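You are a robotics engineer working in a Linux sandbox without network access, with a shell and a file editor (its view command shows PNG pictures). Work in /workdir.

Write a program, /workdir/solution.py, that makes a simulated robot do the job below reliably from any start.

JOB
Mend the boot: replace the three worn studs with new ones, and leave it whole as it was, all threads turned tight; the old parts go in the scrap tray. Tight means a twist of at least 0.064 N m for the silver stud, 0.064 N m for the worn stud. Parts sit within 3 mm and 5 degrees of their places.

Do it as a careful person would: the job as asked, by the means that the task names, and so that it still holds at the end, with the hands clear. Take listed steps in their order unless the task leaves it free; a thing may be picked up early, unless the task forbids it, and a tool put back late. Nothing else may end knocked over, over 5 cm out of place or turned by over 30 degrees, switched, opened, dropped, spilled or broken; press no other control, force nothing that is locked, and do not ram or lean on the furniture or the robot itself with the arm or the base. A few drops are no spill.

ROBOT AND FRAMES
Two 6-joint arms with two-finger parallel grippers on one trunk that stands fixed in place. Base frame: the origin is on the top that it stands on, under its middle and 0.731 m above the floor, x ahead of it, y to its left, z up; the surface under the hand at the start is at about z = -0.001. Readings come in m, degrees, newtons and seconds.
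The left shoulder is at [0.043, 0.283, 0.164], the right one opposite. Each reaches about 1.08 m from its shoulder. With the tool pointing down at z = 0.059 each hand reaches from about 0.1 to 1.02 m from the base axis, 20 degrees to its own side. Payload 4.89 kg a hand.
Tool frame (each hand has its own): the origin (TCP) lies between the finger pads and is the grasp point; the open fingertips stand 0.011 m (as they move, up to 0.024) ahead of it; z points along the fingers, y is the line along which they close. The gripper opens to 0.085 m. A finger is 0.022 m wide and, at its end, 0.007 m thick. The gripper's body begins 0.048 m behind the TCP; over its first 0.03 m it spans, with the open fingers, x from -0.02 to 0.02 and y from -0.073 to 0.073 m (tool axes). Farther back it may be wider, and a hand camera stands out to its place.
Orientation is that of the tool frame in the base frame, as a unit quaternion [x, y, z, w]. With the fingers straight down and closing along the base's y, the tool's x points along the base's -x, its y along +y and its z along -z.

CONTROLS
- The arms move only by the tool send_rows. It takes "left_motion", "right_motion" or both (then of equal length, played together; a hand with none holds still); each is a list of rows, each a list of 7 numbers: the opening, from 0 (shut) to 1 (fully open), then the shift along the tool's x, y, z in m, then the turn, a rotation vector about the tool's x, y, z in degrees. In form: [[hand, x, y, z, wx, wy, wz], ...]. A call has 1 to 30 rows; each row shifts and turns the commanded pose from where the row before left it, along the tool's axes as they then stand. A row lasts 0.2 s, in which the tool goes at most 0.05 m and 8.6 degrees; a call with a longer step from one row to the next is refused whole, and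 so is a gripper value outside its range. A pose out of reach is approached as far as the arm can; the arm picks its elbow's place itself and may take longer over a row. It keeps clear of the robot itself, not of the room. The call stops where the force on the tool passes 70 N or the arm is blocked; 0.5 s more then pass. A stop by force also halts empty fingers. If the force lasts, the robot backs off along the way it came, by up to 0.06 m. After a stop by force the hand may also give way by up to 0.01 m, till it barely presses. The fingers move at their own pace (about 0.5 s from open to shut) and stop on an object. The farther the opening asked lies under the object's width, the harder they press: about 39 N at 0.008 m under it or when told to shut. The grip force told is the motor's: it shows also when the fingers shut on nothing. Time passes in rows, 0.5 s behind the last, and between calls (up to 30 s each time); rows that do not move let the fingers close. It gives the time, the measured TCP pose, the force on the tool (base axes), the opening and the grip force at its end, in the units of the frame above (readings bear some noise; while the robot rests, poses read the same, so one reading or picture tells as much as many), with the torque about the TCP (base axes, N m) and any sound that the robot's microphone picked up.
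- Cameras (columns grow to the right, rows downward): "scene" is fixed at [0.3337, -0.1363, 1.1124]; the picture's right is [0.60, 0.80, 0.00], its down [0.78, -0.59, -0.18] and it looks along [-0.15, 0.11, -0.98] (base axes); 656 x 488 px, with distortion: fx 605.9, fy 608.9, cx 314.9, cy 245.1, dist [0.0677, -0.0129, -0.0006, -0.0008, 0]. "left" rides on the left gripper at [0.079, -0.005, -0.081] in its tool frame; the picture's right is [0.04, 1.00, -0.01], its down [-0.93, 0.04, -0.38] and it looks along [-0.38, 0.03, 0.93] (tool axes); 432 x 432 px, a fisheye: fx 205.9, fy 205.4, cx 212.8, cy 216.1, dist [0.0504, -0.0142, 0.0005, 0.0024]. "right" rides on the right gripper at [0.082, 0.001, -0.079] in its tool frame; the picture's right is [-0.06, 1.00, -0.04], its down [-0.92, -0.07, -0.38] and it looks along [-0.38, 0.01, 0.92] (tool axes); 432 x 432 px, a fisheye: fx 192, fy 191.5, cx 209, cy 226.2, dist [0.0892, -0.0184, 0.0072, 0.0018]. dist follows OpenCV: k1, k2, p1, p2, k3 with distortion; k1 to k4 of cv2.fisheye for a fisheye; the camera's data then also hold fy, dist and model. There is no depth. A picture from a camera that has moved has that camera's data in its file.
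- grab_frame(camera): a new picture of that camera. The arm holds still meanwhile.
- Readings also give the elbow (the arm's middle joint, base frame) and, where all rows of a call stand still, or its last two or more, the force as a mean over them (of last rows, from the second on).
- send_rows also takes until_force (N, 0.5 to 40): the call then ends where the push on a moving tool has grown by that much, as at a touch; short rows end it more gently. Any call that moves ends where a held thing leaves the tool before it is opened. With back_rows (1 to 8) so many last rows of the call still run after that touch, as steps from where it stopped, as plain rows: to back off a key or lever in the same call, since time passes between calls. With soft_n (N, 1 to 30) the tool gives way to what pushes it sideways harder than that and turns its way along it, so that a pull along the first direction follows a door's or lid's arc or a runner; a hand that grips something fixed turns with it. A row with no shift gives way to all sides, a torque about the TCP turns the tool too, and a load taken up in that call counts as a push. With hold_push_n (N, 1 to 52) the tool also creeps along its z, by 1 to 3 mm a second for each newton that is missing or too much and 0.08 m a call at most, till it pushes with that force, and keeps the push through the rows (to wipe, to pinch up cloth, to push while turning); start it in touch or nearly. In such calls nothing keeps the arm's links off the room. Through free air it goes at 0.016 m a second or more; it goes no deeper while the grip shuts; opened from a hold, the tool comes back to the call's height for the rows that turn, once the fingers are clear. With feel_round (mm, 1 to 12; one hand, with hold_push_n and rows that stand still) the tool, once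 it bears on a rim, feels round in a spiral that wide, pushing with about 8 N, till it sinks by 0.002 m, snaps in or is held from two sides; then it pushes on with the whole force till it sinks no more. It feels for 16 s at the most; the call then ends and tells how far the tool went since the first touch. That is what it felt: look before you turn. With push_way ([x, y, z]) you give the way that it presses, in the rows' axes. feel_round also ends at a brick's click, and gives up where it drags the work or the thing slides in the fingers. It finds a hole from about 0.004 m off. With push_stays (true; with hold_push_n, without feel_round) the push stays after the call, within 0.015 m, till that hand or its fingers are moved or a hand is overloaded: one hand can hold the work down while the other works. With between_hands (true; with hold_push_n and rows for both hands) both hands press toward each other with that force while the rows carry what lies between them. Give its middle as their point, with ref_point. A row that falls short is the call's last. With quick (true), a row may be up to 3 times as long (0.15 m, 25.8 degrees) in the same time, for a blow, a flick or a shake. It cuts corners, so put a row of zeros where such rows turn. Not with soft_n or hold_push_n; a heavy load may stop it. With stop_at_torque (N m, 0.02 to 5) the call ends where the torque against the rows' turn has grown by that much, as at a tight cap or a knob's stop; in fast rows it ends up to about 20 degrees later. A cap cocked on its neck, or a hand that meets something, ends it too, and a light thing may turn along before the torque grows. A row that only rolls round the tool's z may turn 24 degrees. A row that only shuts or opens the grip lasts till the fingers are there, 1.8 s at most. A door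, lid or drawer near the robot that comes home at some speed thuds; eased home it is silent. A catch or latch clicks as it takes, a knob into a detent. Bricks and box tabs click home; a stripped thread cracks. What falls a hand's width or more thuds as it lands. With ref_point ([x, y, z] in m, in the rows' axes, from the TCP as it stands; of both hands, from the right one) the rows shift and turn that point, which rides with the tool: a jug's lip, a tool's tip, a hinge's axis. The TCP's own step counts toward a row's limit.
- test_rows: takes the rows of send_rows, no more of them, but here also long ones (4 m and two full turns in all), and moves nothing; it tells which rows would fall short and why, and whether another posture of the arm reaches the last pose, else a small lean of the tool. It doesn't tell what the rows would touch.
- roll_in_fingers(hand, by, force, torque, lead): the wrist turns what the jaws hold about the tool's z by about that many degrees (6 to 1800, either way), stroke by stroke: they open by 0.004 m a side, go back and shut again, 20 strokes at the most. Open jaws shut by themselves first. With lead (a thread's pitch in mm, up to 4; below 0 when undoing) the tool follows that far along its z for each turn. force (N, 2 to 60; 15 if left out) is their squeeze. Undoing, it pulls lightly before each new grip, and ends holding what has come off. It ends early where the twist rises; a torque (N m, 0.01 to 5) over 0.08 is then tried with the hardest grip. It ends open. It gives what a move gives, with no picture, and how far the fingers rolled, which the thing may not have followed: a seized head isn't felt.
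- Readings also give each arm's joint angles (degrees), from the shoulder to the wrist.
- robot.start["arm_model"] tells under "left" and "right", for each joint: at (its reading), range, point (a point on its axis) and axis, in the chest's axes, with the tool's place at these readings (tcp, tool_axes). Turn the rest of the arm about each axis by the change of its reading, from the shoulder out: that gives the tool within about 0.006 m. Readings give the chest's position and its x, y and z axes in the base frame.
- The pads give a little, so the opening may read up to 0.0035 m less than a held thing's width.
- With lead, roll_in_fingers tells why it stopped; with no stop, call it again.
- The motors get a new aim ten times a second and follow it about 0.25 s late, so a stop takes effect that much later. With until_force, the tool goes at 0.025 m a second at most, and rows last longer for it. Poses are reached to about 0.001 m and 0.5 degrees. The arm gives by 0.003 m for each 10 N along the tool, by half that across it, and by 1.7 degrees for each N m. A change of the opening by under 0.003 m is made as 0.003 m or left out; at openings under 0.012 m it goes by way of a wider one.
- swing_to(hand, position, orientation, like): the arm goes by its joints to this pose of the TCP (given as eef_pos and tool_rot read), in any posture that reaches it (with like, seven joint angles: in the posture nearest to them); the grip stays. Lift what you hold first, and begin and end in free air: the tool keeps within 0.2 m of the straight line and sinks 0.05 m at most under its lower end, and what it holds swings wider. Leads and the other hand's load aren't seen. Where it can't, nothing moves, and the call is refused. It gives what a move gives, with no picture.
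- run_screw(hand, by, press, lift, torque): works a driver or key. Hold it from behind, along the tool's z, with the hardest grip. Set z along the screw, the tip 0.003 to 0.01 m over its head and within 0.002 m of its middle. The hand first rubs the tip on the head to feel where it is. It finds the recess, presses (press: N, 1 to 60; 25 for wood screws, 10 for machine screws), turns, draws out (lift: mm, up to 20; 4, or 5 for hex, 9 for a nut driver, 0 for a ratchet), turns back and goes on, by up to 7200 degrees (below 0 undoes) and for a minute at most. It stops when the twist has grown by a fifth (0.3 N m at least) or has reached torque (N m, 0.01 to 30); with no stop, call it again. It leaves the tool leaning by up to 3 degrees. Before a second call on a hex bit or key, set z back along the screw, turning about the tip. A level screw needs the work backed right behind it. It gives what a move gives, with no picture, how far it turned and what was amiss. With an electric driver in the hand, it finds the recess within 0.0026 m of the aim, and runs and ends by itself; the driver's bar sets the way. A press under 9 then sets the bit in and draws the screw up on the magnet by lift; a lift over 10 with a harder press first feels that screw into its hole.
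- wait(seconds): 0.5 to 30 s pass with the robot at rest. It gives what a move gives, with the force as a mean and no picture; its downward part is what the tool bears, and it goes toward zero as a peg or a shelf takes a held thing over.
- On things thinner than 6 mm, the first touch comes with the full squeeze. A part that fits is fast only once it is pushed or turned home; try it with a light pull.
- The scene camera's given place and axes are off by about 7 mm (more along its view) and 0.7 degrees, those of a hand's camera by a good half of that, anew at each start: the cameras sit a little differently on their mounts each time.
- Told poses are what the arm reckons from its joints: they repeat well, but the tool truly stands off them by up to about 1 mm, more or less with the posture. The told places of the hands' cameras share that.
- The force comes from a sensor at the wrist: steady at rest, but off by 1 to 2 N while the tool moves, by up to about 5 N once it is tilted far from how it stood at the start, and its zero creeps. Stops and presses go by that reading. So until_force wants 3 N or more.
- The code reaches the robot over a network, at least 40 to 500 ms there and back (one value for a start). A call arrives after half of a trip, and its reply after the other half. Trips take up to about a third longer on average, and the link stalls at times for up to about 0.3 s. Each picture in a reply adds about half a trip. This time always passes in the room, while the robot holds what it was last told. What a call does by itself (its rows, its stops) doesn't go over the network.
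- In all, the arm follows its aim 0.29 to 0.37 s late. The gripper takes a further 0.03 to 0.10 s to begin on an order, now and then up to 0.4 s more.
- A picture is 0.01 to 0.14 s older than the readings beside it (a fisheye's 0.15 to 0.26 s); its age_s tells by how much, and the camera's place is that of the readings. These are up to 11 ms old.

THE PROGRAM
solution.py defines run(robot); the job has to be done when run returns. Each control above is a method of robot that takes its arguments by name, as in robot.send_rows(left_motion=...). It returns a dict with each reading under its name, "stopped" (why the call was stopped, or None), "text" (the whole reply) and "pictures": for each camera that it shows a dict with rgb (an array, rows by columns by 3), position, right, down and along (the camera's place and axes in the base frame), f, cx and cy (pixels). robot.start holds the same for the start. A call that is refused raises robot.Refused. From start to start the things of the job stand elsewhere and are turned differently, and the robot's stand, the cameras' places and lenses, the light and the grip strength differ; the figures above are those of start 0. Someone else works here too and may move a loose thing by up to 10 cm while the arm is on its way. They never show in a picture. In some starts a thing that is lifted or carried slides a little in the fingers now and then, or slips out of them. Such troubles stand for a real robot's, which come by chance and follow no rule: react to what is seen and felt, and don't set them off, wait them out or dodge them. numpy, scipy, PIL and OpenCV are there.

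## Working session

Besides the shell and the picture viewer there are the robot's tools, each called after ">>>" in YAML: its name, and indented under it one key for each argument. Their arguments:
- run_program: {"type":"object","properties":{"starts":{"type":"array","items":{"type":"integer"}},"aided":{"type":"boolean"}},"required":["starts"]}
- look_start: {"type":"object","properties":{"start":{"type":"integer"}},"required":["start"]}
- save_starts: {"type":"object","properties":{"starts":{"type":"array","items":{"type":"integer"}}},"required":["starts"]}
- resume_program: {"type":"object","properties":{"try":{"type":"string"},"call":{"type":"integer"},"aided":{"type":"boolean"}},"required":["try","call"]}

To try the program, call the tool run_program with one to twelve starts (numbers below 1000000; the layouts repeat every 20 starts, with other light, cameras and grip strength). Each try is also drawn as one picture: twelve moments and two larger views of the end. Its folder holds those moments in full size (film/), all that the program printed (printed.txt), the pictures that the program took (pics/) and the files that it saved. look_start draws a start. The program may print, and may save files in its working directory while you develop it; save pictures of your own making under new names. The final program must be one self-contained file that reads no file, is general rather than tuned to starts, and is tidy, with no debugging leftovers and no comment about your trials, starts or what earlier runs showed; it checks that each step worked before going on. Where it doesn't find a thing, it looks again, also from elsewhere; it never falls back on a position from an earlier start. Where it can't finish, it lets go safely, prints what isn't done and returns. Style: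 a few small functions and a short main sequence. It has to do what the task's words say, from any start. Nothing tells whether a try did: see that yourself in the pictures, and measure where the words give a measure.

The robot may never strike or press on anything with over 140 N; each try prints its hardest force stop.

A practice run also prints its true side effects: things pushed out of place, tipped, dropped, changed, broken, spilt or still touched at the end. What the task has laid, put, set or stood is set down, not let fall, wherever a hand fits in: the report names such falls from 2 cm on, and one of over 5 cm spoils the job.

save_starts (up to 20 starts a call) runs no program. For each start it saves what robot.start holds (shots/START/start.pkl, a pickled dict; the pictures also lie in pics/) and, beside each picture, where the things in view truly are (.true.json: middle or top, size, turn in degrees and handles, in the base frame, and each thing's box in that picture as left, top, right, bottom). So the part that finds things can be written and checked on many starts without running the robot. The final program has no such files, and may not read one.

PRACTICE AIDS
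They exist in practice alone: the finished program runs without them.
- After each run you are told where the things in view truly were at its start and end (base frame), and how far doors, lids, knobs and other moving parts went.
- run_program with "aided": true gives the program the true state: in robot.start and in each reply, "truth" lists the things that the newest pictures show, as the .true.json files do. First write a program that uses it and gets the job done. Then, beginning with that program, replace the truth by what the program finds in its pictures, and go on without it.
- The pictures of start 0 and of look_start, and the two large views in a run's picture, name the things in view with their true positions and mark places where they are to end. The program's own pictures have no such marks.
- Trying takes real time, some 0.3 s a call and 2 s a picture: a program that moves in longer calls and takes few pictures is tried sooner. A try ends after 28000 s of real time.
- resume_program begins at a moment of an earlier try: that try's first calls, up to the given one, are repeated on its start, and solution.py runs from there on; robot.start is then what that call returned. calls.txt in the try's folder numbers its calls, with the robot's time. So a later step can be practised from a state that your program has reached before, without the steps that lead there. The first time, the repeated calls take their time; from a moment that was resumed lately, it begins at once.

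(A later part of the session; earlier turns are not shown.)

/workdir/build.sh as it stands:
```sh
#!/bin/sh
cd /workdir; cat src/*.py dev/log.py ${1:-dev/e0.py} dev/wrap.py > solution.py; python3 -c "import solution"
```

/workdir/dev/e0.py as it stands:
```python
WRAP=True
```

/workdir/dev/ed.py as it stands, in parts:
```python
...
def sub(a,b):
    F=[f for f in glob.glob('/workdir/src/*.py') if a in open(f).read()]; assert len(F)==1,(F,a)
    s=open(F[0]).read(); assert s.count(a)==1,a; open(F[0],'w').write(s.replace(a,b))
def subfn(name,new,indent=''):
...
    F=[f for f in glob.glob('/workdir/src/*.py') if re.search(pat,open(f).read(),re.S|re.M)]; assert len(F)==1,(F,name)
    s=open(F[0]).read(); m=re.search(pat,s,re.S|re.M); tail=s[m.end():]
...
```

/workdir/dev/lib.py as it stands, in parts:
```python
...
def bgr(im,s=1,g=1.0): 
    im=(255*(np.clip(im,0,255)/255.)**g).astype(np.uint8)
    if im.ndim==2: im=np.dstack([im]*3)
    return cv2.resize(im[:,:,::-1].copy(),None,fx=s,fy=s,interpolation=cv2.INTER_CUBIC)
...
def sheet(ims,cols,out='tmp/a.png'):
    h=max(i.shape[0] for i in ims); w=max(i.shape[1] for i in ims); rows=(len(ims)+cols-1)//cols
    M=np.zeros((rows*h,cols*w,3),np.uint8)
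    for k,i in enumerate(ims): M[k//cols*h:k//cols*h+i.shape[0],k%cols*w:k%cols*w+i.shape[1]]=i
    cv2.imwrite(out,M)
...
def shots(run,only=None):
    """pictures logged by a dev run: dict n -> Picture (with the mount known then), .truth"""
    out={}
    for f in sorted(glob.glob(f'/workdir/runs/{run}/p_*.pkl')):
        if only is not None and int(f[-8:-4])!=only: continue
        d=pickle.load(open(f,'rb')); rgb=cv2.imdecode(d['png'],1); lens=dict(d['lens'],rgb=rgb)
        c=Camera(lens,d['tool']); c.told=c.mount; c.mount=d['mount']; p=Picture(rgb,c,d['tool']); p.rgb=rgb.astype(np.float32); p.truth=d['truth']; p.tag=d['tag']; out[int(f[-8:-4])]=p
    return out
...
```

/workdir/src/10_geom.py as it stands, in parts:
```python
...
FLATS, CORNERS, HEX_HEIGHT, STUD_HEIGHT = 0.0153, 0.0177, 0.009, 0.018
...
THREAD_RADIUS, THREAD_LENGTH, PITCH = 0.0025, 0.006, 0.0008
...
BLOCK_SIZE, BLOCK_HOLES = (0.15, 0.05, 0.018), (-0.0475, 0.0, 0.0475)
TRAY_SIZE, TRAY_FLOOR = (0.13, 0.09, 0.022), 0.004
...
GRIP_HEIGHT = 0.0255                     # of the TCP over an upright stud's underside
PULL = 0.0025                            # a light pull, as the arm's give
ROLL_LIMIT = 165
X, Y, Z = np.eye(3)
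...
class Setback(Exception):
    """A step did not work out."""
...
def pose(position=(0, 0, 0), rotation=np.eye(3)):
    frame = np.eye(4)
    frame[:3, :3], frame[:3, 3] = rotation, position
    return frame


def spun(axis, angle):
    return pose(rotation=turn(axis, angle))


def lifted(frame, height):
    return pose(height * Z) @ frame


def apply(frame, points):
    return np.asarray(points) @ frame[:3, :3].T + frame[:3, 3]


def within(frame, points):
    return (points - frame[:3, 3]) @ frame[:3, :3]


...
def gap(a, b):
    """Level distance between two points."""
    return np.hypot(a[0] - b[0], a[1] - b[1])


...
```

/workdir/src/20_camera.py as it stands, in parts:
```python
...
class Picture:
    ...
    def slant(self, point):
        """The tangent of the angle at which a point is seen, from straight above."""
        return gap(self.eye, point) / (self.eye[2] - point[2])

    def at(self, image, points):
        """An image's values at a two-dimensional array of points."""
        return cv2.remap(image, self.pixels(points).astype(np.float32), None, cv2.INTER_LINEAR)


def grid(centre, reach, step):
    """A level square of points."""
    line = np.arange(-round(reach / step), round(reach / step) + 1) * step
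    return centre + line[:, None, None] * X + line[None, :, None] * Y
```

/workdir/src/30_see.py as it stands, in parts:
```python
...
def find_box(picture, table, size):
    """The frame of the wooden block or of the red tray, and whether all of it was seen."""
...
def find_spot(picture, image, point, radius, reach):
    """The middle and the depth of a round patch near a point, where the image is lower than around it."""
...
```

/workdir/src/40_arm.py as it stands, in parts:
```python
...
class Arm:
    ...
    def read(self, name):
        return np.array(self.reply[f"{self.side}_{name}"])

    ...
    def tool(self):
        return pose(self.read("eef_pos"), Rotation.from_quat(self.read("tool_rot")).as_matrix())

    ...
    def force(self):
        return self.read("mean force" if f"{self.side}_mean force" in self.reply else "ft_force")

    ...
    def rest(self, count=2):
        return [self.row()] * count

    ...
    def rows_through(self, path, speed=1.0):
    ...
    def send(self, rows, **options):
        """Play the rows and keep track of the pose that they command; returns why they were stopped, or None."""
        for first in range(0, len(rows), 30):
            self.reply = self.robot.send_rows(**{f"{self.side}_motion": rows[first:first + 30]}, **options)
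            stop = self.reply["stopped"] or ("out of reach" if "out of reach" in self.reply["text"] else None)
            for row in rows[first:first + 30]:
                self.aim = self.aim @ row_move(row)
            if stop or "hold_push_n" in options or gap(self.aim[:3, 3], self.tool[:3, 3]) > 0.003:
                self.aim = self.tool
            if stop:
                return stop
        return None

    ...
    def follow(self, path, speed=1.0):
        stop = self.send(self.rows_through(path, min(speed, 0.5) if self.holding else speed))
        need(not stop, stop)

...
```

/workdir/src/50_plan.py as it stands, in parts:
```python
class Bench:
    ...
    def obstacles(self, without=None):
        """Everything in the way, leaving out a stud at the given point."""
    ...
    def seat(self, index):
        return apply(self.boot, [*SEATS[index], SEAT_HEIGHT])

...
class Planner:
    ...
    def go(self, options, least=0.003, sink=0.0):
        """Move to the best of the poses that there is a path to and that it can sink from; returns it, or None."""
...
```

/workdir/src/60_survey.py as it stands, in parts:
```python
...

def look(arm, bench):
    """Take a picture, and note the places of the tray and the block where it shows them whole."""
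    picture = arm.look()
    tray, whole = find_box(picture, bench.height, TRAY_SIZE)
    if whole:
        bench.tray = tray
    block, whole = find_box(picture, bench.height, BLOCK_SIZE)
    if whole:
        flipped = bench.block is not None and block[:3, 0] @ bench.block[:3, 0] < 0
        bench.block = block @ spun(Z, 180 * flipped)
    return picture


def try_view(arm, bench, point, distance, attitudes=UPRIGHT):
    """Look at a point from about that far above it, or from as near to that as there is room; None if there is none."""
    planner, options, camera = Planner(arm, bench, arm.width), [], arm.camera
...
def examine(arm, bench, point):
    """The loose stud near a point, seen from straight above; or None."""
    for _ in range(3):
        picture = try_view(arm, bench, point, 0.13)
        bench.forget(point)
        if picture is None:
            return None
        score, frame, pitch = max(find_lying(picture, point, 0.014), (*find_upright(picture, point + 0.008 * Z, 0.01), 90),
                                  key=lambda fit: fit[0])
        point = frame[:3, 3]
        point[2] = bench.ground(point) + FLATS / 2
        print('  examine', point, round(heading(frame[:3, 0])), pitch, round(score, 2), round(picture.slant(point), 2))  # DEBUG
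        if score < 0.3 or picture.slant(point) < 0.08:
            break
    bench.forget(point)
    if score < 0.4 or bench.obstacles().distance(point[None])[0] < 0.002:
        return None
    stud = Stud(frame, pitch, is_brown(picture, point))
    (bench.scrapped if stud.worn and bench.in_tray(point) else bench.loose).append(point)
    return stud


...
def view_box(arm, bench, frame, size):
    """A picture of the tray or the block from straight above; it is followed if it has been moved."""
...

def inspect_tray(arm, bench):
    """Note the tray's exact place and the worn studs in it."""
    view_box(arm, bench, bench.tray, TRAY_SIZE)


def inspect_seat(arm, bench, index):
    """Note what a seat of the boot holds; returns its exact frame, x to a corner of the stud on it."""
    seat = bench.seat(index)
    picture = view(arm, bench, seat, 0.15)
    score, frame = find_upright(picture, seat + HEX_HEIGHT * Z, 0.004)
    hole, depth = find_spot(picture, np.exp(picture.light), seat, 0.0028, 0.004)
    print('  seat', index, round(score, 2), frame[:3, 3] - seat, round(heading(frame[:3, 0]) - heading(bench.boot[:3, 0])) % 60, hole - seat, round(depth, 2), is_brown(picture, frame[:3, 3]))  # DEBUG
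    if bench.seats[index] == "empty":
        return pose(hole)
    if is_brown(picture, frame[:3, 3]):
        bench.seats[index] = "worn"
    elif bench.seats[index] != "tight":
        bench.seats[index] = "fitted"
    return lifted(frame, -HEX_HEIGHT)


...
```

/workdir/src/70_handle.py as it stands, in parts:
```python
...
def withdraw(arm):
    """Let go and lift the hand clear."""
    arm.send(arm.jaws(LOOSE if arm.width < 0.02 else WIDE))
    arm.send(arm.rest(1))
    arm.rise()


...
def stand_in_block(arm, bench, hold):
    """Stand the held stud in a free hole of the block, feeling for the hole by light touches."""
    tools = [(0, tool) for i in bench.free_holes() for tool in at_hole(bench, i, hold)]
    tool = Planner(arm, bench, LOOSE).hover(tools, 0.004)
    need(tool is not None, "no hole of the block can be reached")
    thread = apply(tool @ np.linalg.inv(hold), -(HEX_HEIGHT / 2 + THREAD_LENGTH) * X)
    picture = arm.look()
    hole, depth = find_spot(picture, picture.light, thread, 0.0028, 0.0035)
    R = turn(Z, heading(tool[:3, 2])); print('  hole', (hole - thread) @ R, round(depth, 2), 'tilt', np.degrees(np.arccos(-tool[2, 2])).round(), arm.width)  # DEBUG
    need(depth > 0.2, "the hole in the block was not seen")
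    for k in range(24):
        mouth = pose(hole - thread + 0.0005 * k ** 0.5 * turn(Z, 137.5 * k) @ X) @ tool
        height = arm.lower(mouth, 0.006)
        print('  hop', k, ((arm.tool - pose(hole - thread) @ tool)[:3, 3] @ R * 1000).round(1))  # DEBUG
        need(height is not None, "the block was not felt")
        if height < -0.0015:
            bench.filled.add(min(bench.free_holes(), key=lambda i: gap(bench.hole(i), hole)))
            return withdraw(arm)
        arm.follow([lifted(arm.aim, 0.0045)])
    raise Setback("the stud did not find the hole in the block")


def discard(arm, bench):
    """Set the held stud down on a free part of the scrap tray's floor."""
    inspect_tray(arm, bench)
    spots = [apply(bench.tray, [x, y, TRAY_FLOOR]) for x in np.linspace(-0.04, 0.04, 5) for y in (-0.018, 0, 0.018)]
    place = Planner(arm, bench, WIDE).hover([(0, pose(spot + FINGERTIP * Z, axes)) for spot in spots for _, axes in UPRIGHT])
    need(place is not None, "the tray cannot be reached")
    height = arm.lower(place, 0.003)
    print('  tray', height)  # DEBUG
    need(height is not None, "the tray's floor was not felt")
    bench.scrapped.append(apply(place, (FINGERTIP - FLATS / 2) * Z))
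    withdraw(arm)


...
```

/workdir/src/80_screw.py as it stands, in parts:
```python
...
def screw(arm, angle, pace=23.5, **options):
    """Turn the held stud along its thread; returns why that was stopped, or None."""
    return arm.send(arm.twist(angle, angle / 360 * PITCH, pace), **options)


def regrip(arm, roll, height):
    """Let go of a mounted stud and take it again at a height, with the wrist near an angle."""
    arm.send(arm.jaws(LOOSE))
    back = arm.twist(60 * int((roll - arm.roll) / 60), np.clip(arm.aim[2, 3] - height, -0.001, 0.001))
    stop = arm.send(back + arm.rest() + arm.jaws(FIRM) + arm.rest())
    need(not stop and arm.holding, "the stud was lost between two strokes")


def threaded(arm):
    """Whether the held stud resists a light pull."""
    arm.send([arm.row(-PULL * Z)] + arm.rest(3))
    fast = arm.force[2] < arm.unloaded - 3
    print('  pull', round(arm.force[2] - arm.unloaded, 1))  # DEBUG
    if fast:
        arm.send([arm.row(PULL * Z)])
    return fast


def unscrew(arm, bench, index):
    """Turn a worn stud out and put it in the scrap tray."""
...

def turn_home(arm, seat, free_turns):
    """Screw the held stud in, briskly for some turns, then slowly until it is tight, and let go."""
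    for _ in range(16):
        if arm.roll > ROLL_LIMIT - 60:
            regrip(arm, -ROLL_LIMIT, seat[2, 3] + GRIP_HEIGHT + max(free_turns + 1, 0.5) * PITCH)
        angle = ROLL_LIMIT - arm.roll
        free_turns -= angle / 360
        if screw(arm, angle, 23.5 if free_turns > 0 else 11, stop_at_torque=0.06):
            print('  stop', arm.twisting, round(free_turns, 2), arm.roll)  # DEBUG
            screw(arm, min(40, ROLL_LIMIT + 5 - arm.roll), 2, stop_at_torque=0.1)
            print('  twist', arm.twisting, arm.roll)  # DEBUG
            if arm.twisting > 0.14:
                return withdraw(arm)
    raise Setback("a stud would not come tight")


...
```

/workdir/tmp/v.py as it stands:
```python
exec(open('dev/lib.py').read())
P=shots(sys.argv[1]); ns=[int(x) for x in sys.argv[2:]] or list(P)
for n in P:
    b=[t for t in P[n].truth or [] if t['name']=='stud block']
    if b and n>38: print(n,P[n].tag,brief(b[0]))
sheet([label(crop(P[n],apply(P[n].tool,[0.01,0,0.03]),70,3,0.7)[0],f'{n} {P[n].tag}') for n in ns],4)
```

```bash
cd /workdir && cat runs/008_start0/printed.txt runs/009_start0/printed.txt runs/010_start0/printed.txt | cut -c1-200
```

```text
[move] t=94.0/22 p=[0.2634, -0.0158, 0.1785] e=[-0.6 -0.8 -0.5][-0.2 -0.3  0.1] F=[-0.6, -0.3, -0.7] T=[0.04, -0.08, 0.01] w=0.0153 gf=20.3 j6=43.2
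[move] t=94.9/24 p=[0.2643, -0.015, 0.1796] e=[ 0.3 -0.   0.6][-0.2  0.4  0.1] F=[-0.4, -1.1, -0.8] T=[0.15, -0.06, 0.01] w=0.0153 gf=20.3 j6=42.9
[move] t=95.9/25 p=[0.2642, -0.0151, 0.1785] e=[ 0.2 -0.1 -0.5][0.2 0.1 0.1] F=[0.3, -0.7, -0.8] T=[0.09, 0.05, 0.0] w=0.0153 gf=20.9 j6=42.8
[move] t=96.9/26 p=[0.264, -0.0151, 0.1796] e=[ 0.  -0.1  0.6][-0.1 -0.3  0.1] F=[0.5, -0.4, -1.0] T=[0.06, 0.06, 0.0] w=0.0153 gf=20.4 j6=43.1
[back] t=99.3/29 p=[0.2635, -0.0147, 0.1792] e=[-0.5  0.3  0.2][ 0.  -0.2 -0.3] F=[0.1, -0.4, -0.8] T=[0.06, 0.02, 0.01] w=0.0153 gf=20.8 j6=-136.6
[move] t=100.3/30 p=[0.2643, -0.0153, 0.1792] e=[ 0.3 -0.3  0.2][ 0.  -0.2 -0.3] F=[-0.2, -0.1, -1.1] T=[0.02, -0.03, 0.0] w=0.0153 gf=19.7 j6=-136.7
[move] t=101.3/31 p=[0.2636, -0.0147, 0.1792] e=[-0.4  0.3  0.2][-0.   0.5  0.3] F=[-0.1, -0.9, -1.4] T=[0.12, 0.0, 0.0] w=0.0153 gf=20.5 j6=-137.3
[push] t=103.1/33 p=[0.2636, -0.0152, 0.1752] e=[-0.4 -0.2 -3.8][-0.2  0.3  0.3] F=[-1.59, -3.3, 2.91] T=[0.04, 0.15, 0.02] w=0.0153 gf=20.2 j6=-137.2
    truth silver stud [0.264, -0.015, 0.157] 153.0 0 [0.145, 0.169]
[fwd] t=107.0/40 p=[0.2637, -0.0154, 0.1747] e=[ 0.1 -0.2 -0.5][0.1 0.1 0.1] F=[-2.6, -4.5, 2.5] T=[0.05, 0.04, 0.04] w=0.0153 gf=20.7 j6=162.6
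    truth silver stud [0.264, -0.015, 0.156] -146.0 0 [0.144, 0.168]
[pull] t=108.2/42 p=[0.2637, -0.0154, 0.1747] e=[-0. -0. -3.][-0.1 -0.1 -0.1] F=[-1.1, -2.7, -5.1] T=[0.05, 0.04, 0.01] w=0.0153 gf=20.6 j6=162.7
    truth silver stud [0.264, -0.015, 0.156] -146.0 0 [0.144, 0.168]
[relax] t=109.3/44 p=[0.2637, -0.0153, 0.1747] e=[-0.   0.1 -1.5][-0.1  0.1 -0.1] F=[-1.8, -3.5, -0.3] T=[-0.02, 0.13, 0.03] w=0.0153 gf=20.6 j6=162.6
[regrip] t=114.2/48 p=[0.2643, -0.0151, 0.1745] e=[ 0.6  0.3 -1.7][-0.2 -0.2  0.1] F=[-0.6, -1.1, -0.5] T=[0.07, -0.08, 0.03] w=0.0153 gf=20.4 j6=-137.4
[fwd] t=117.6/53 p=[0.264, -0.0148, 0.1738] e=[ 0.3  0.6 -1.7][ 0.2 -0.1 -0.1] F=[0.4, -1.3, -1.2] T=[0.09, 0.01, 0.02] w=0.0153 gf=20.8 j6=162.5
[regrip] t=122.0/57 p=[0.2639, -0.0152, 0.1737] e=[ 0.2  0.2 -1.8][-0.1 -0.2 -0.1] F=[-1.4, -3.7, -0.1] T=[0.09, 0.04, -0.02] w=0.0153 gf=20.3 j6=-137.3
[fwd] t=128.4/66 p=[0.2639, -0.015, 0.1728] e=[ 0.2  0.4 -2. ][-0.   0.  -0.1] F=[0.5, 0.1, -0.6] T=[0.01, 0.03, 0.02] w=0.0153 gf=20.8 j6=162.7
[regrip] t=133.0/69 p=[0.2639, -0.0151, 0.1749] e=[0.2 0.3 0.1][ 0.  -0.2 -0. ] F=[0.8, -1.2, 0.1] T=[0.08, 0.05, 0.0] w=0.0153 gf=20.5 j6=-137.4
[fwd] t=137.8/76 p=[0.2637, -0.015, 0.174] e=[ 0.   0.4 -0.1][ 0.1 -0.2 -0.3] F=[-2.2, -4.0, 2.8] T=[0.03, 0.07, 0.0] w=0.0153 gf=20.7 j6=162.8
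[regrip] t=142.8/80 p=[0.2641, -0.015, 0.1726] e=[ 0.4  0.4 -1.5][-0.1 -0.2 -0. ] F=[-1.9, -3.3, 0.7] T=[-0.03, 0.02, -0.01] w=0.0153 gf=20.4 j6=-137.3
[fwd] t=146.9/86 p=[0.2639, -0.0149, 0.172] e=[ 0.2  0.5 -1.4][ 0.2 -0.   0.3] F=[-0.5, -1.6, 0.1] T=[0.12, -0.05, 0.03] w=0.0153 gf=20.5 j6=162.3
[regrip] t=151.5/90 p=[0.264, -0.015, 0.1718] e=[ 0.3  0.4 -1.6][-0.1 -0.3  0.1] F=[-1.9, -3.7, 0.2] T=[0.03, 0.03, 0.02] w=0.0153 gf=20.4 j6=-137.4
[fwd] t=154.9/96 p=[0.2639, -0.015, 0.1708] e=[ 0.2  0.4 -1.9][ 0.2 -0.1 -0.1] F=[0.8, -1.4, -1.2] T=[0.03, 0.11, 0.02] w=0.0153 gf=20.7 j6=162.6
[regrip] t=159.4/99 p=[0.264, -0.0151, 0.1706] e=[ 0.3  0.3 -2.1][ 0.  -0.2  0.1] F=[-2.4, -4.0, -0.3] T=[0.06, -0.06, 0.02] w=0.0153 gf=20.3 j6=-137.5
[fwd] t=164.0/107 p=[0.2639, -0.015, 0.1701] e=[ 0.2  0.4 -1.9][0.  0.  0.1] F=[0.1, -1.5, -0.6] T=[0.09, 0.02, 0.02] w=0.0153 gf=20.0 j6=162.5
[regrip] t=168.6/110 p=[0.264, -0.0151, 0.1706] e=[ 0.3  0.3 -1.4][-0.2 -0.5 -0.2] F=[-2.0, -4.0, -0.3] T=[0.09, 0.0, 0.0] w=0.0153 gf=20.3 j6=-137.0
[fwd] t=170.0/112 p=[0.2637, -0.0151, 0.1704] e=[ 0.   0.3 -0.9][  -0.7   -0.5 -109.3] F=[-2.0, -0.1, -1.1] T=[0.06, -0.02, -0.06] w=0.0153 gf=20.2 j6=-88.0
    >> stopped in row 4 (right hand): the torque grew by the amount asked; the commanded pose is now the measured one
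    truth silver stud [0.264, -0.015, 0.152] 165.0 0 [0.14, 0.164]
[still] t=171.5/115 p=[0.2637, -0.0151, 0.1704] e=[0. 0. 0.][0.  0.  1.9] F=[-1.61, 0.64, -0.85] T=[0.09, 0.03, -0.01] w=0.0153 gf=21.0 j6=-89.8
[grip] t=169.6/87 p=[0.264, -0.015, 0.1706] e=[ 0.   0.  -0.1][ 0.1  0.  -0. ] F=[-0.77, -2.05, -0.62] T=[0.13, -0.04, 0.02] w=0.0153 gf=38.6 j6=-137.0
[0.03, 0.03, 0.03] [-147.0]
-122.3 0.02 [0.02, 0.02] [-161.0] 0.0153 None []
-112.4 0.03 [0.04, 0.04] [-171.0] 0.0153 None []
-107.2 0.05 [0.04, 0.03] [-177.0] 0.0153 None []
-104.3 0.04 [0.03, 0.04] [-179.0] 0.0153 None []
-101.4 0.04 [0.02, 0.03] [178.0] 0.0153 None []
-98.4 0.06 [0.06, 0.06] [175.0] 0.0153 None []
-95.4 0.07 [0.05, 0.05] [172.0] 0.0153 None []
-92.6 0.07 [0.08, 0.07] [169.0] 0.0153 None []
-89.5 0.1 [0.11, 0.1] [166.0] 0.0153 None []
-86.6 0.11 [0.1, 0.11] [163.0] 0.0153 None []
-83.6 0.12 [0.1, 0.1] [160.0] 0.0153 None []
-80.5 0.12 [0.11, 0.1] [157.0] 0.0153 None []
-77.4 0.13 [0.12, 0.12] [154.0] 0.0153 None []
-72.1 0.5 [0.4, 0.36] [153.0] 0.0159 None []
-66.0 0.41 [0.33, 0.32] [153.0] 0.0165 None []
-59.8 0.35 [0.3, 0.3] [153.0] 0.0171 None []
-53.6 0.28 [0.21, 0.17] [153.0] 0.0177 None []
-47.7 0.23 [0.21, 0.18] [153.0] 0.0177 None []
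-41.5 0.14 [0.09, 0.08] [153.0] 0.0177 None []
[grip] t=237.8/178 p=[0.2635, -0.0145, 0.1702] e=[-0.5  0.5 -0.5][0.1 0.1 0.4] F=[-0.22, -0.82, -0.01] T=[0.09, -0.05, 0.01] w=0.024 gf=0.0 j6=-41.4
[0.0, 0.0, 0.0] [153.0]
[move] t=2.4/1 p=[0.3997, -0.1597, 0.2] e=[-0.3  0.3 -0. ][-0.1  0.1  0. ] F=[-0.1, -0.2, -0.9] T=[0.05, -0.02, 0.03] w=0.0168 gf=0.1 j6=19.2
[move] t=4.1/2 p=[0.4496, 0.2995, 0.2997] e=[-0.4 -0.5 -0.3][-0.1 -0.1  0. ] F=[-0.2, -0.2, 0.0] T=[0.04, -0.02, 0.02] w=0.0852 gf=0.0 j6=-2.1
[move] t=7.3/4 p=[0.4497, 0.2994, 0.2994] e=[-0.3 -0.6 -0.6][0.  0.  0.2] F=[-0.1, -0.4, -0.2] T=[0.06, -0.02, 0.02] w=0.0852 gf=0.0 j6=88.1
[move] t=11.2/6 p=[0.4202, 0.0004, 0.24] e=[ 0.2  0.4 -0. ][ 0.6 -0.2  0.3] F=[1.9, -5.2, 0.5] T=[0.16, 0.06, -0.27] w=0.0852 gf=0.1 j6=175.3
[move] t=14.5/8 p=[0.3999, -0.1596, 0.2] e=[-0.1  0.4 -0. ][0.  0.2 0.3] F=[-0.3, -0.3, -0.6] T=[0.05, -0.05, 0.01] w=0.0168 gf=0.0 j6=-71.1
[grip] t=15.8/9 p=[0.3999, -0.1596, 0.2] e=[-0.1  0.4 -0. ][0.  0.2 0.3] F=[-0.33, -0.29, -0.59] T=[0.06, -0.02, 0.01] w=0.03 gf=0.1 j6=-71.1
[move] t=19.1/12 p=[0.4005, -0.1593, 0.0502] e=[0.5 0.7 0.2][-0.   0.2 -0.1] F=[-0.5, -0.4, -0.7] T=[0.07, -0.08, 0.0] w=0.03 gf=0.1 j6=19.2
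[move] t=21.6/13 p=[0.3996, -0.3495, 0.3001] e=[-0.4  0.5  0.1][ 0.2  0.1 -0. ] F=[-0.9, -0.9, -1.1] T=[0.13, -0.12, 0.01] w=0.03 gf=0.2 j6=-11.2
[move] t=23.2/15 p=[0.3998, -0.001, 0.2598] e=[-0.2 -1.  -0.2][-1.6  0.2  0.3] F=[2.4, -5.0, 1.3] T=[0.18, -0.14, -0.67] w=0.0852 gf=0.0 j6=175.4
[move] t=25.7/16 p=[0.4498, -0.2001, 0.0399] e=[-0.2 -0.1 -0.1][-0.1 -0.1  0. ] F=[-1.0, -0.2, -1.3] T=[0.03, -0.15, -0.01] w=0.03 gf=0.0 j6=12.1
[move] t=29.0/19 p=[0.178, -0.1539, 0.0731] e=[38.   6.1 -6.9][-0.3 -0.3  6.8] F=[-0.8, -0.4, -0.4] T=[0.08, -0.12, 0.02] w=0.03 gf=0.0 j6=92.3
    >> the right forearm leant on something, up to 147 N | hardest press of base, trunk or arm so far: 101 N | stopped in row 8 (right hand): the arm was blocked (forearm on something outside); the co
[move] t=31.0/21 p=[0.1717, -0.1436, 0.0739] e=[31.7 16.4 -6.1][-14.5  -9.4   5.8] F=[-0.1, -0.6, -0.3] T=[0.1, -0.02, 0.01] w=0.03 gf=0.1 j6=93.1
    >> the right forearm leant on something, up to 57 N | hardest press of base, trunk or arm so far: 101 N | stopped in row 3 (right hand): the arm was blocked; the commanded pose is now the measured
    truth silver stud [0.154, -0.125, 0.006] -16.0 90 [-0.001, 0.014]
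```

```bash
cd /workdir && cat dev/lib.py dev/v.py dev/ed.py; grep -n 'picture' runs/025_start0/log.txt | head -40
```

```text
import glob,json,pickle,sys,os
for _f in sorted(glob.glob('/workdir/src/*.py')): exec(compile(open(_f).read(),_f,'exec'))
np.set_printoptions(precision=4,suppress=True,linewidth=200)
def load(path,corr=np.eye(4)):
    d=json.load(open(path[:-4]+'.json'))
    for k in ('position','right','down','along','dist'): d[k]=np.array(d[k],float)
    d['rgb']=cv2.imread(path)[:,:,::-1].copy(); return pic(d)
def bgr(im,s=1,g=1.0): 
    im=(255*(np.clip(im,0,255)/255.)**g).astype(np.uint8)
    if im.ndim==2: im=np.dstack([im]*3)
    return cv2.resize(im[:,:,::-1].copy(),None,fx=s,fy=s,interpolation=cv2.INTER_CUBIC)
def line(im,pic,P,s=1,col=(0,255,0),off=(0,0)):
    P=np.array(P,float); Q=np.vstack([np.linspace(a,b,8) for a,b in zip(P,P[1:])])
    cv2.polylines(im,[np.round(((pic.pixels(Q)-off+0.5)*s-0.5)*16).astype(np.int32)],False,col,1,cv2.LINE_AA,4)
def drawbox(im,pic,b,s=1,col=(0,255,0)):
    F=np.linalg.inv(b[0]); h=b[1]
    for ax in range(3):
        for u in (-1,1):
            for v in (-1,1):
                a=np.roll([-1,u,v],ax)*h; c=np.roll([1,u,v],ax)*h
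                line(im,pic,apply(F,[a,c]),s,col)
def sheet(ims,cols,out='tmp/a.png'):
    h=max(i.shape[0] for i in ims); w=max(i.shape[1] for i in ims); rows=(len(ims)+cols-1)//cols
    M=np.zeros((rows*h,cols*w,3),np.uint8)
    for k,i in enumerate(ims): M[k//cols*h:k//cols*h+i.shape[0],k%cols*w:k%cols*w+i.shape[1]]=i
    cv2.imwrite(out,M)
exec(open('/workdir/dev/log.py').read())
def ray(p,uv):
    r=optimize.least_squares(lambda a:p.pixels(p.place[:3,3]+p.place[:3,:3]@Rotation.from_rotvec([*a,0]).apply(Z))-uv,[0.01,0.01])
    return p.place[:3,:3]@Rotation.from_rotvec([*r.x,0]).apply(Z)
def hit(p,uv,n,d):
    r=ray(p,np.array(uv,float)); o=p.place[:3,3]; return o+r*(d-n@o)/(n@r)
def tri(obs):
    A=np.zeros((3,3));b=np.zeros(3)
    for p,uv in obs:
        r=ray(p,np.array(uv,float)); M=np.eye(3)-np.outer(r,r); A+=M; b+=M@p.place[:3,3]
    return np.linalg.solve(A,b)
def data(s): return pickle.load(open(f'/workdir/data/{s}.pkl','rb'))
def crop(p,P,h,s,g=1.0,norm=False):
    c=np.round(p.pixels(np.array(P))).astype(int); im=np.pad(p.rgb,((200,200),(200,200),(0,0)))[c[1]+200-h:c[1]+200+h,c[0]+200-h:c[0]+200+h]
    if norm: im=im*130/np.median(im)
    return bgr(im,s,g),c-h
def label(im,t): cv2.putText(im,str(t),(3,12),0,0.4,(0,255,255)); return im

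def pic(d,tool=None):
    told=pose(d['position'],np.column_stack([d['right'],d['down'],d['along']]))
    if tool is None:
        tool=told@np.linalg.inv(pose([0.08,0,-0.08],np.array([[0,1,0],[-.9063,0,-.4226],[-.4226,0,.9063]]).T))
    p=Picture(d['rgb'],Camera(d,tool),tool); p.rgb=np.asarray(d['rgb'],np.float32); return p
Picture.place=property(lambda s:s.tool@s.camera.mount)
def true_block(D,z0):
    bl=[t for x in D['pics'] for t in x[3] if t['name']=='stud block'][0]; return pose([*bl['centre'][:2],z0],turn(Z,bl['yaw']))
def shots(run,only=None):
    """pictures logged by a dev run: dict n -> Picture (with the mount known then), .truth"""
    out={}
    for f in sorted(glob.glob(f'/workdir/runs/{run}/p_*.pkl')):
        if only is not None and int(f[-8:-4])!=only: continue
        d=pickle.load(open(f,'rb')); rgb=cv2.imdecode(d['png'],1); lens=dict(d['lens'],rgb=rgb)
        c=Camera(lens,d['tool']); c.told=c.mount; c.mount=d['mount']; p=Picture(rgb,c,d['tool']); p.rgb=rgb.astype(np.float32); p.truth=d['truth']; p.tag=d['tag']; out[int(f[-8:-4])]=p
    return out
class Fake:
    """kinematic stand-in"""
    def __init__(s,start):
        s.start=start; s.rep=dict(start); s.L={k:Linkage(start,k) for k in ('left','right')}; s.rows=0
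    def put(s,k,T):
        q=s.L[k].joints(T); assert q is not None
        s.rep=dict(s.rep,**{k+'_eef_pos':T[:3,3],k+'_tool_rot':Rotation.from_matrix(T[:3,:3]).as_quat(),k+'_joint angles':np.insert(q,2,0),'stopped':None})
    def send_rows(s,**kw):
        k='left' if 'left_motion' in kw else 'right'; T=pose(s.rep[k+'_eef_pos'],Rotation.from_quat(s.rep[k+'_tool_rot']).as_matrix())
        for r in kw[k+'_motion']: T=T@pose(r[1:4],Rotation.from_rotvec(r[4:],degrees=True).as_matrix()); s.rows+=1
        s.put(k,T); s.rep[k+'_gripper_width']=r[0]*0.085; return s.rep
def fake(s):
    D=data(s); z0,boot,tray,st,ly=true_frames(D['start']['truth']); R=Fake(D['start']); r=Arm(R,'right'); a=Arm(R,'left')
    T=r.linkage.chain([90,0,18,18,90,90])[0]; r.reply=dict(r.reply,**{'right_eef_pos':T[:3,3],'right_tool_rot':Rotation.from_matrix(T[:3,:3]).as_quat(),'right_joint angles':[90,0,0,18,18,90,90]})
    a.jaws(WIDE); a.follow([pose([0.4,0.1,0.33],DOWN)])
    b=Bench(r); b.wall=pose((boot[0,3]+0.40)*X); b.height=z0; b.boot=boot; b.tray=tray; b.block=true_block(D,z0)
    studs=[pose([*t['centre'][:2],z0+FLATS/2],turn(Z,t['yaw']))@pose(-0.0015*X) for t in ly]; b.loose=[f[:3,3] for f in studs]
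    return a,b,studs
def why(P,tool):
    a=P.arm; q=a.linkage.joints(tool)
    if q is None: return 'ik'
    if P.room(tool)==-1: return f'q4={q[3]:.0f},q5={q[4]:.0f}'
    links=a.linkage.spheres(q); S=np.vstack([np.c_[apply(tool,P.hand[:,:3]),P.hand[:,3]],links+[0,0,0,0.005]])
    O=P.obstacles; local=S[:,:3]@O.frames[:,:3,:3].transpose(0,2,1)+O.frames[:,None,:3,3]; out=np.abs(local)-O.halves[:,None]
    d=np.linalg.norm(np.maximum(out,0),axis=2)+np.minimum(out.max(2),0)-O.roundings[:,None]-S[:,3]
    i,j=np.unravel_index(d.argmin(),d.shape); n=len(P.hand)
    return '%.0fmm %s vs %s'%(d.min()*1000,'hand'+str(P.hand[j,:3].round(2)) if j<n else f'link{j-n}',(O.halves[i]+O.roundings[i]).round(3))
def lyingset():
    for name,lens,tool,mount,t in pickle.load(open('/workdir/data/lying.pkl','rb')):
        rgb=cv2.imdecode(lens['rgb'],1); c=Camera(dict(lens,rgb=rgb),tool); c.mount=mount; p=Picture(rgb,c,tool); p.rgb=rgb.astype(np.float32); yield name,p,t
def rect(p,F,h=0.018,n=80,z=0):
    im=p.at(p.rgb,apply(F,grid(z*Z,h,h/n))); return bgr(im*120/np.median(im))
Fake.test_rows=lambda s,**kw:{'text':'every row is in reach'}
exec(open('dev/lib.py').read())
# usage: v.py RUN start:n start:n ...
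h=int(os.environ.get('H',70)); ims=[]
for a in sys.argv[2:]:
    s,n=a.split(':'); p=shots(f'{sys.argv[1]}_start{s}',int(n))[int(n)]
    ims.append(label(crop(p,apply(p.tool,[float(os.environ.get('X',0.02)),0,0.03]),h,400/(2*h),0.7)[0] if h else bgr(p.rgb,1,0.8),f'{a} {p.tag}'))
sheet(ims,4)
import re,glob
def sub(a,b):
    F=[f for f in glob.glob('/workdir/src/*.py') if a in open(f).read()]; assert len(F)==1,(F,a)
    s=open(F[0]).read(); assert s.count(a)==1,a; open(F[0],'w').write(s.replace(a,b))
def subfn(name,new,indent=''):
    pat=rf'^{indent}def {name}\(.*?(?=^{indent}(?:def |class |@)|^\S|\Z)' if indent else rf'^def {name}\(.*?(?=^(?:def |class |# ---)|\Z)'
    F=[f for f in glob.glob('/workdir/src/*.py') if re.search(pat,open(f).read(),re.S|re.M)]; assert len(F)==1,(F,name)
    s=open(F[0]).read(); m=re.search(pat,s,re.S|re.M); tail=s[m.end():]
    open(F[0],'w').write(s[:m.start()]+(new.strip('\n')+('\n\n' if tail.startswith(' ') else '\n\n\n') if new else '')+tail)
8:  #10 picture survey
10:  #14 picture survey
12:  #18 picture sight_worn/calibrate
14:  #22 picture sight_worn/calibrate
16:  #26 picture sight_worn/calibrate
18:  #30 picture sight_worn/calibrate
20:  #34 picture sight_worn/calibrate
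22:  #38 picture sight_worn/calibrate
24:  #42 picture sight_worn/calibrate
26:  #46 picture sight_worn/calibrate
28:  #50 picture sight_worn/calibrate
36:  #58 picture inspect_seat/take_stock
39:  #62 picture inspect_seat/take_stock
42:  #66 picture inspect_seat/take_stock
45:  #70 picture inspect_seat/take_stock
48:  #74 picture inspect_seat/take_stock
51:  #78 picture inspect_seat/take_stock
54:  #82 picture view_box/inspect_tray
56:  #86 picture view_box/inspect_block
59:  #90 picture search/take_stock
61:  #94 picture examine/search/take_stock
64:  #98 picture examine/search/take_stock
67:  #102 picture examine/search/take_stock
70:  #106 picture examine/clear_away
85:  #121 picture examine/clear_away
95:  #131 picture stand_in_block/clear_away
104:  #139 picture examine/clear_away
115:  #150 picture stand_in_block/clear_away
124:  #158 picture inspect_seat/unscrew
176:  #204 picture view_box/inspect_tray
185:  #214 picture inspect_seat/fit_new
188:  #218 picture fit_new
211:  #238 picture inspect_seat/take_stock
214:  #242 picture inspect_seat/take_stock
217:  #246 picture inspect_seat/take_stock
220:  #250 picture inspect_seat/take_stock
223:  #254 picture inspect_seat/take_stock
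226:  #258 picture inspect_seat/take_stock
229:  #262 picture view_box/inspect_tray
231:  #266 picture view_box/inspect_block
```

```bash
cd /workdir && H=0 python3 dev/v.py 025 0:66 0:214 0:218 0:262 0:266 0:238 0:204 0:131
```

```text
(no output)
```

View /workdir/tmp/a.png

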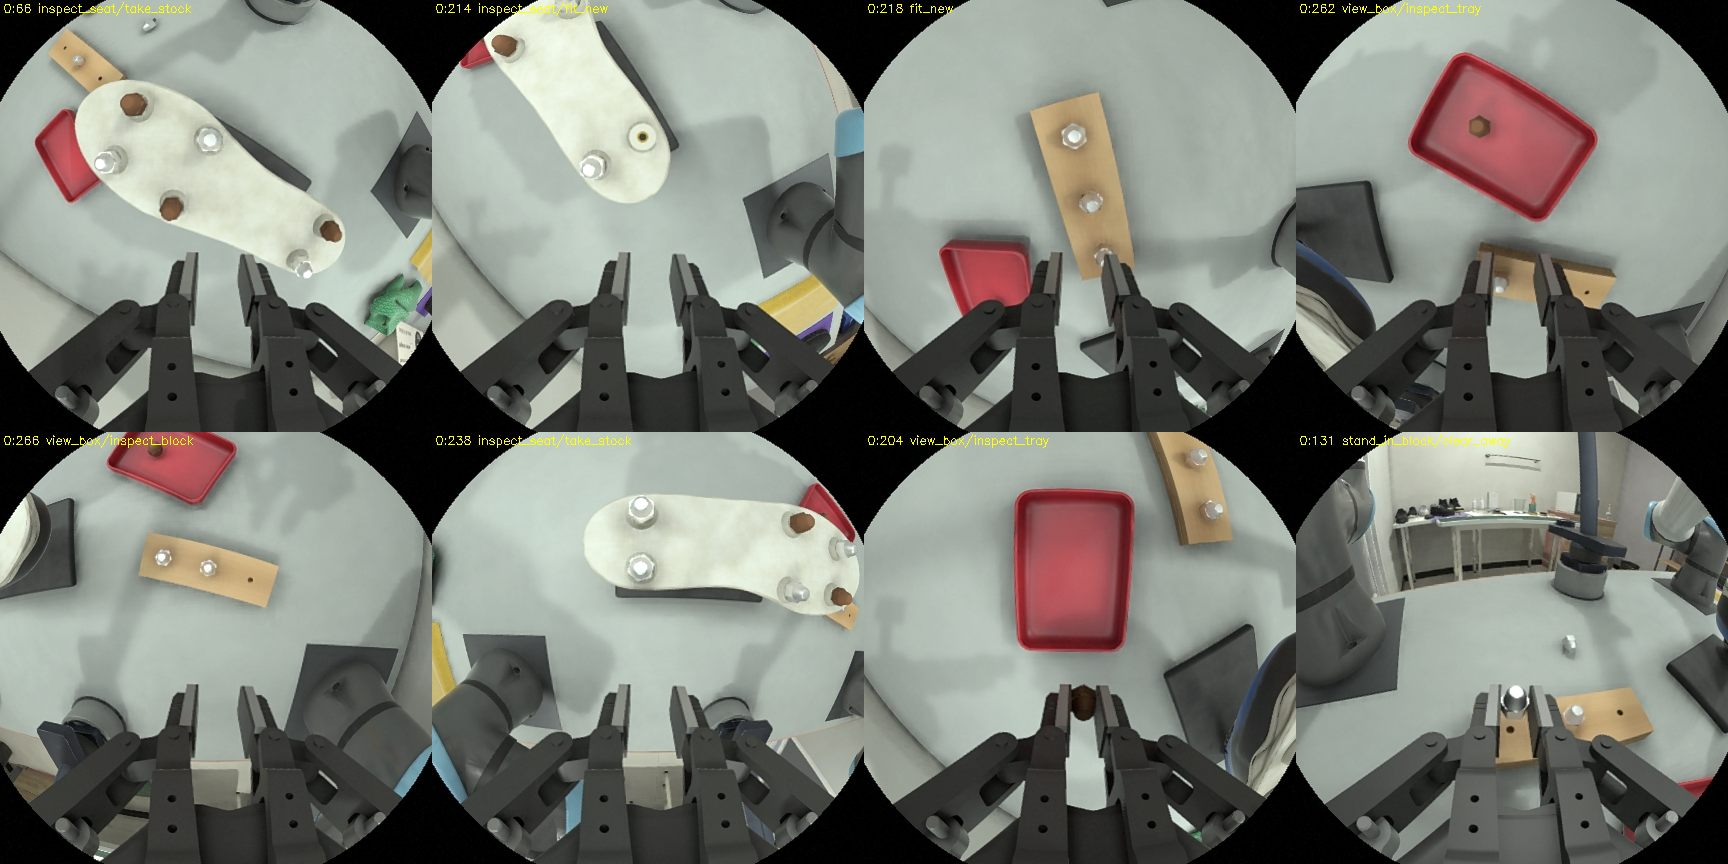

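```bash
cd /workdir && cat > tmp/e.py <<'EOF'
exec(open('dev/ed.py').read())
sub("PULL = 0.0025                            # a light pull, as the arm's give\n",
    "GIVE = 0.0003                            # how far the arm yields to a newton\n")
sub('''            if stop or "hold_push_n" in options or gap(self.aim[:3, 3], self.tool[:3, 3]) > 0.003:
                self.aim = self.tool
''','''            if stop or "hold_push_n" in options or gap(self.aim[:3, 3], self.tool[:3, 3]) > 0.003:
                self.aim = lifted(self.tool, 0 if stop else -GIVE * options.get("hold_push_n", 0))
''')
subfn('threaded','''
def threaded(arm):
    """Whether the held stud resists a light pull."""
    slack = lifted(arm.aim, arm.tool[2, 3] - arm.aim[2, 3])
    arm.send(arm.rows_through([lifted(slack, 6 * GIVE)]) + arm.rest())
    fast = arm.tool[2, 3] - slack[2, 3] < 2 * GIVE
    print('  pull', round(arm.force[2] - arm.unloaded, 1), round(arm.tool[2, 3] - slack[2, 3], 4))  # DEBUG
    if fast:
        arm.follow([slack])
    return fast
''')
subfn('turn_home','''
def nip_up(arm):
    """Turn a stud that has begun to bind by small steps; returns whether it came tight."""
    for _ in range(min(16, int((ROLL_LIMIT - arm.roll) / 2.5))):
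        screw(arm, 2.5)
        print('  twist', arm.twisting, arm.roll, arm.width)  # DEBUG
        if arm.twisting > (0.1 if arm.width > FLATS + 0.0003 else 0.17):  # a tight hexagon prises the jaws apart
            return True
    return False


def turn_home(arm, seat, free_turns):
    """Screw the held stud in, briskly for some turns, then slowly until it is tight, and let go."""
    for _ in range(14):
        if arm.roll > ROLL_LIMIT - 60:
            regrip(arm, -ROLL_LIMIT, seat[2, 3] + GRIP_HEIGHT + max(free_turns + 1, 0.5) * PITCH)
        angle = ROLL_LIMIT - arm.roll
        free_turns -= angle / 360
        if screw(arm, angle, 23.5 if free_turns > 0 else 11, stop_at_torque=0.06) and nip_up(arm):
            print('  tight', round(free_turns + (ROLL_LIMIT - arm.roll) / 360, 2))  # DEBUG
            return withdraw(arm)
    raise Setback("a stud would not come tight")
''')
subfn('look','''
def look(arm, bench):
    """Take a picture, and note where it shows the tray and the block, if that is news or seen from above."""
    def noted(known, size):
        found, whole = find_box(picture, bench.height, size)
        if not whole or known is None:
            return found if whole else known
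        if gap(found[:3, 3], known[:3, 3]) < 0.012 and picture.slant(found[:3, 3]) > 0.3:
            return known
        return found @ spun(Z, 180 * (found[:3, 0] @ known[:3, 0] < 0))

    picture = arm.look()
    bench.tray, bench.block = noted(bench.tray, TRAY_SIZE), noted(bench.block, BLOCK_SIZE)
    return picture
''')
subfn('inspect_tray','''
def inspect_tray(arm, bench):
    """Note the tray's exact place and the worn studs in it."""
    picture = view_box(arm, bench, bench.tray, TRAY_SIZE)
    points = grid(apply(bench.tray, (TRAY_FLOOR + HEX_HEIGHT) * Z), 0.08, 0.001)
    inside = np.all(2 * np.abs(within(bench.tray, points)[..., :2]) < np.subtract(TRAY_SIZE[:2], 0.016), axis=2)
    brown = inside * cv2.GaussianBlur(picture.at(picture.yellow, points), (0, 0), 4)
    peaks = (brown == ndimage.maximum_filter(brown, 21)) & inside
    print('  tray', np.sort(brown[peaks])[::-1][:4].round(2), np.median(brown[inside]).round(2))  # DEBUG
    bench.scrapped = list(points[peaks & (brown > np.median(brown[inside]) + 0.25)])
''')
sub("hole, depth = find_spot(picture, picture.light, thread, 0.0028, 0.0035)","hole, depth = find_spot(picture, picture.light, thread, 0.0028, 0.005)")
sub('''    if bench.seats[index] == "empty":
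        return pose(hole)''','''    if depth > 0.4:
        bench.seats[index] = "empty"
        return pose(hole)''')
sub("    if score < 0.4 or bench.obstacles()","    if score < 0.4 or picture.slant(point) > 0.22 or bench.obstacles()")
sub("print('  tray', height)","print('  set down', height)")
EOF
python3 tmp/e.py && ./build.sh && cat > tmp/t.py <<'EOF'
exec(open('dev/lib.py').read())
for s in (0,2,6,10,12,18):
    for n,p in shots(f'025_start{s}').items():
        if 'inspect_tray' in p.tag:
            class B: pass
            b=B(); z=[t for t in p.truth if t['name']=='scrap tray' and 'top' in t][0]['top'][2]-0.004
            b.tray=find_box(p,z,TRAY_SIZE)[0]; view_box=lambda *a:p
            print(s,n,end=''); inspect_tray(None,b)
EOF
python3 tmp/t.py
```

```text
0 82  tray [-0.14] -0.14
0 204  tray [-0.13 -0.13] -0.14
0 262  tray [0.24] -0.11
0 423  tray [ 0.25 -0.12] -0.12
0 569  tray [0.24] -0.13
2 82  tray [0.23 0.18 0.18 0.17] 0.09
2 185  tray [0.26 0.2  0.2  0.19] 0.1
2 243  tray [0.43 0.27 0.24 0.23] 0.09
2 459  tray [0.45 0.25 0.24 0.22] 0.14
2 652  tray [0.43 0.28 0.28 0.27] 0.11
6 82  tray [-0.05 -0.06 -0.06 -0.06] -0.06
6 156  tray [-0.03 -0.03] -0.04
6 273  tray [-0.05] -0.05
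6 331  tray [ 0.31 -0.03 -0.04 -0.04] -0.04
6 571  tray [ 0.3  -0.04] -0.05
10 82  tray [0.43 0.38 0.37 0.34] 0.19
10 199  tray [0.41 0.4  0.38 0.34] 0.15
10 300  tray [0.41 0.38 0.37 0.36] 0.17
10 461  tray [0.43 0.39 0.37 0.34] 0.19
10 618  tray [0.39 0.39 0.37 0.37] 0.17
12 82  tray [-0.03 -0.03 -0.04 -0.04] -0.04
12 228  tray [-0.04 -0.04 -0.04] -0.04
12 287  tray [ 0.27 -0.04] -0.04
12 438  tray [ 0.27 -0.03] -0.04
12 662  tray [ 0.27 -0.03] -0.04
18 82  tray [0.55 0.52 0.51 0.42] 0.23
18 205  tray [0.53 0.49 0.48 0.43] 0.23
18 264  tray [0.61 0.59 0.59 0.51] 0.2
18 479  tray [0.64 0.62 0.59 0.48] 0.21
18 617  tray [0.61 0.54 0.54 0.54] 0.21
```

```bash
cd /workdir && cat > tmp/t.py <<'EOF'
exec(open('dev/lib.py').read())
ims=[]
for s,n in ((0,262),(2,243),(6,331),(10,300),(12,287),(18,264)):
    p=shots(f'025_start{s}',n)[n]
    z=[t for t in p.truth if t['name']=='scrap tray' and 'top' in t][0]['top'][2]-0.004
    F=find_box(p,z,TRAY_SIZE)[0]
    P=apply(F,grid(0.013*Z,0.08,0.0006))[:,40:-40]
    L=np.log(p.rgb+8)
    ims.append(np.vstack([bgr(p.at(p.rgb,P)),bgr(p.at(L[...,0]-np.median(L[...,0][p.free]),P)*150+150),bgr(p.at(p.warm-p.yellow,P)*150)]))
sheet(ims,6)
EOF
python3 tmp/t.py
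```

```text
(no output)
```

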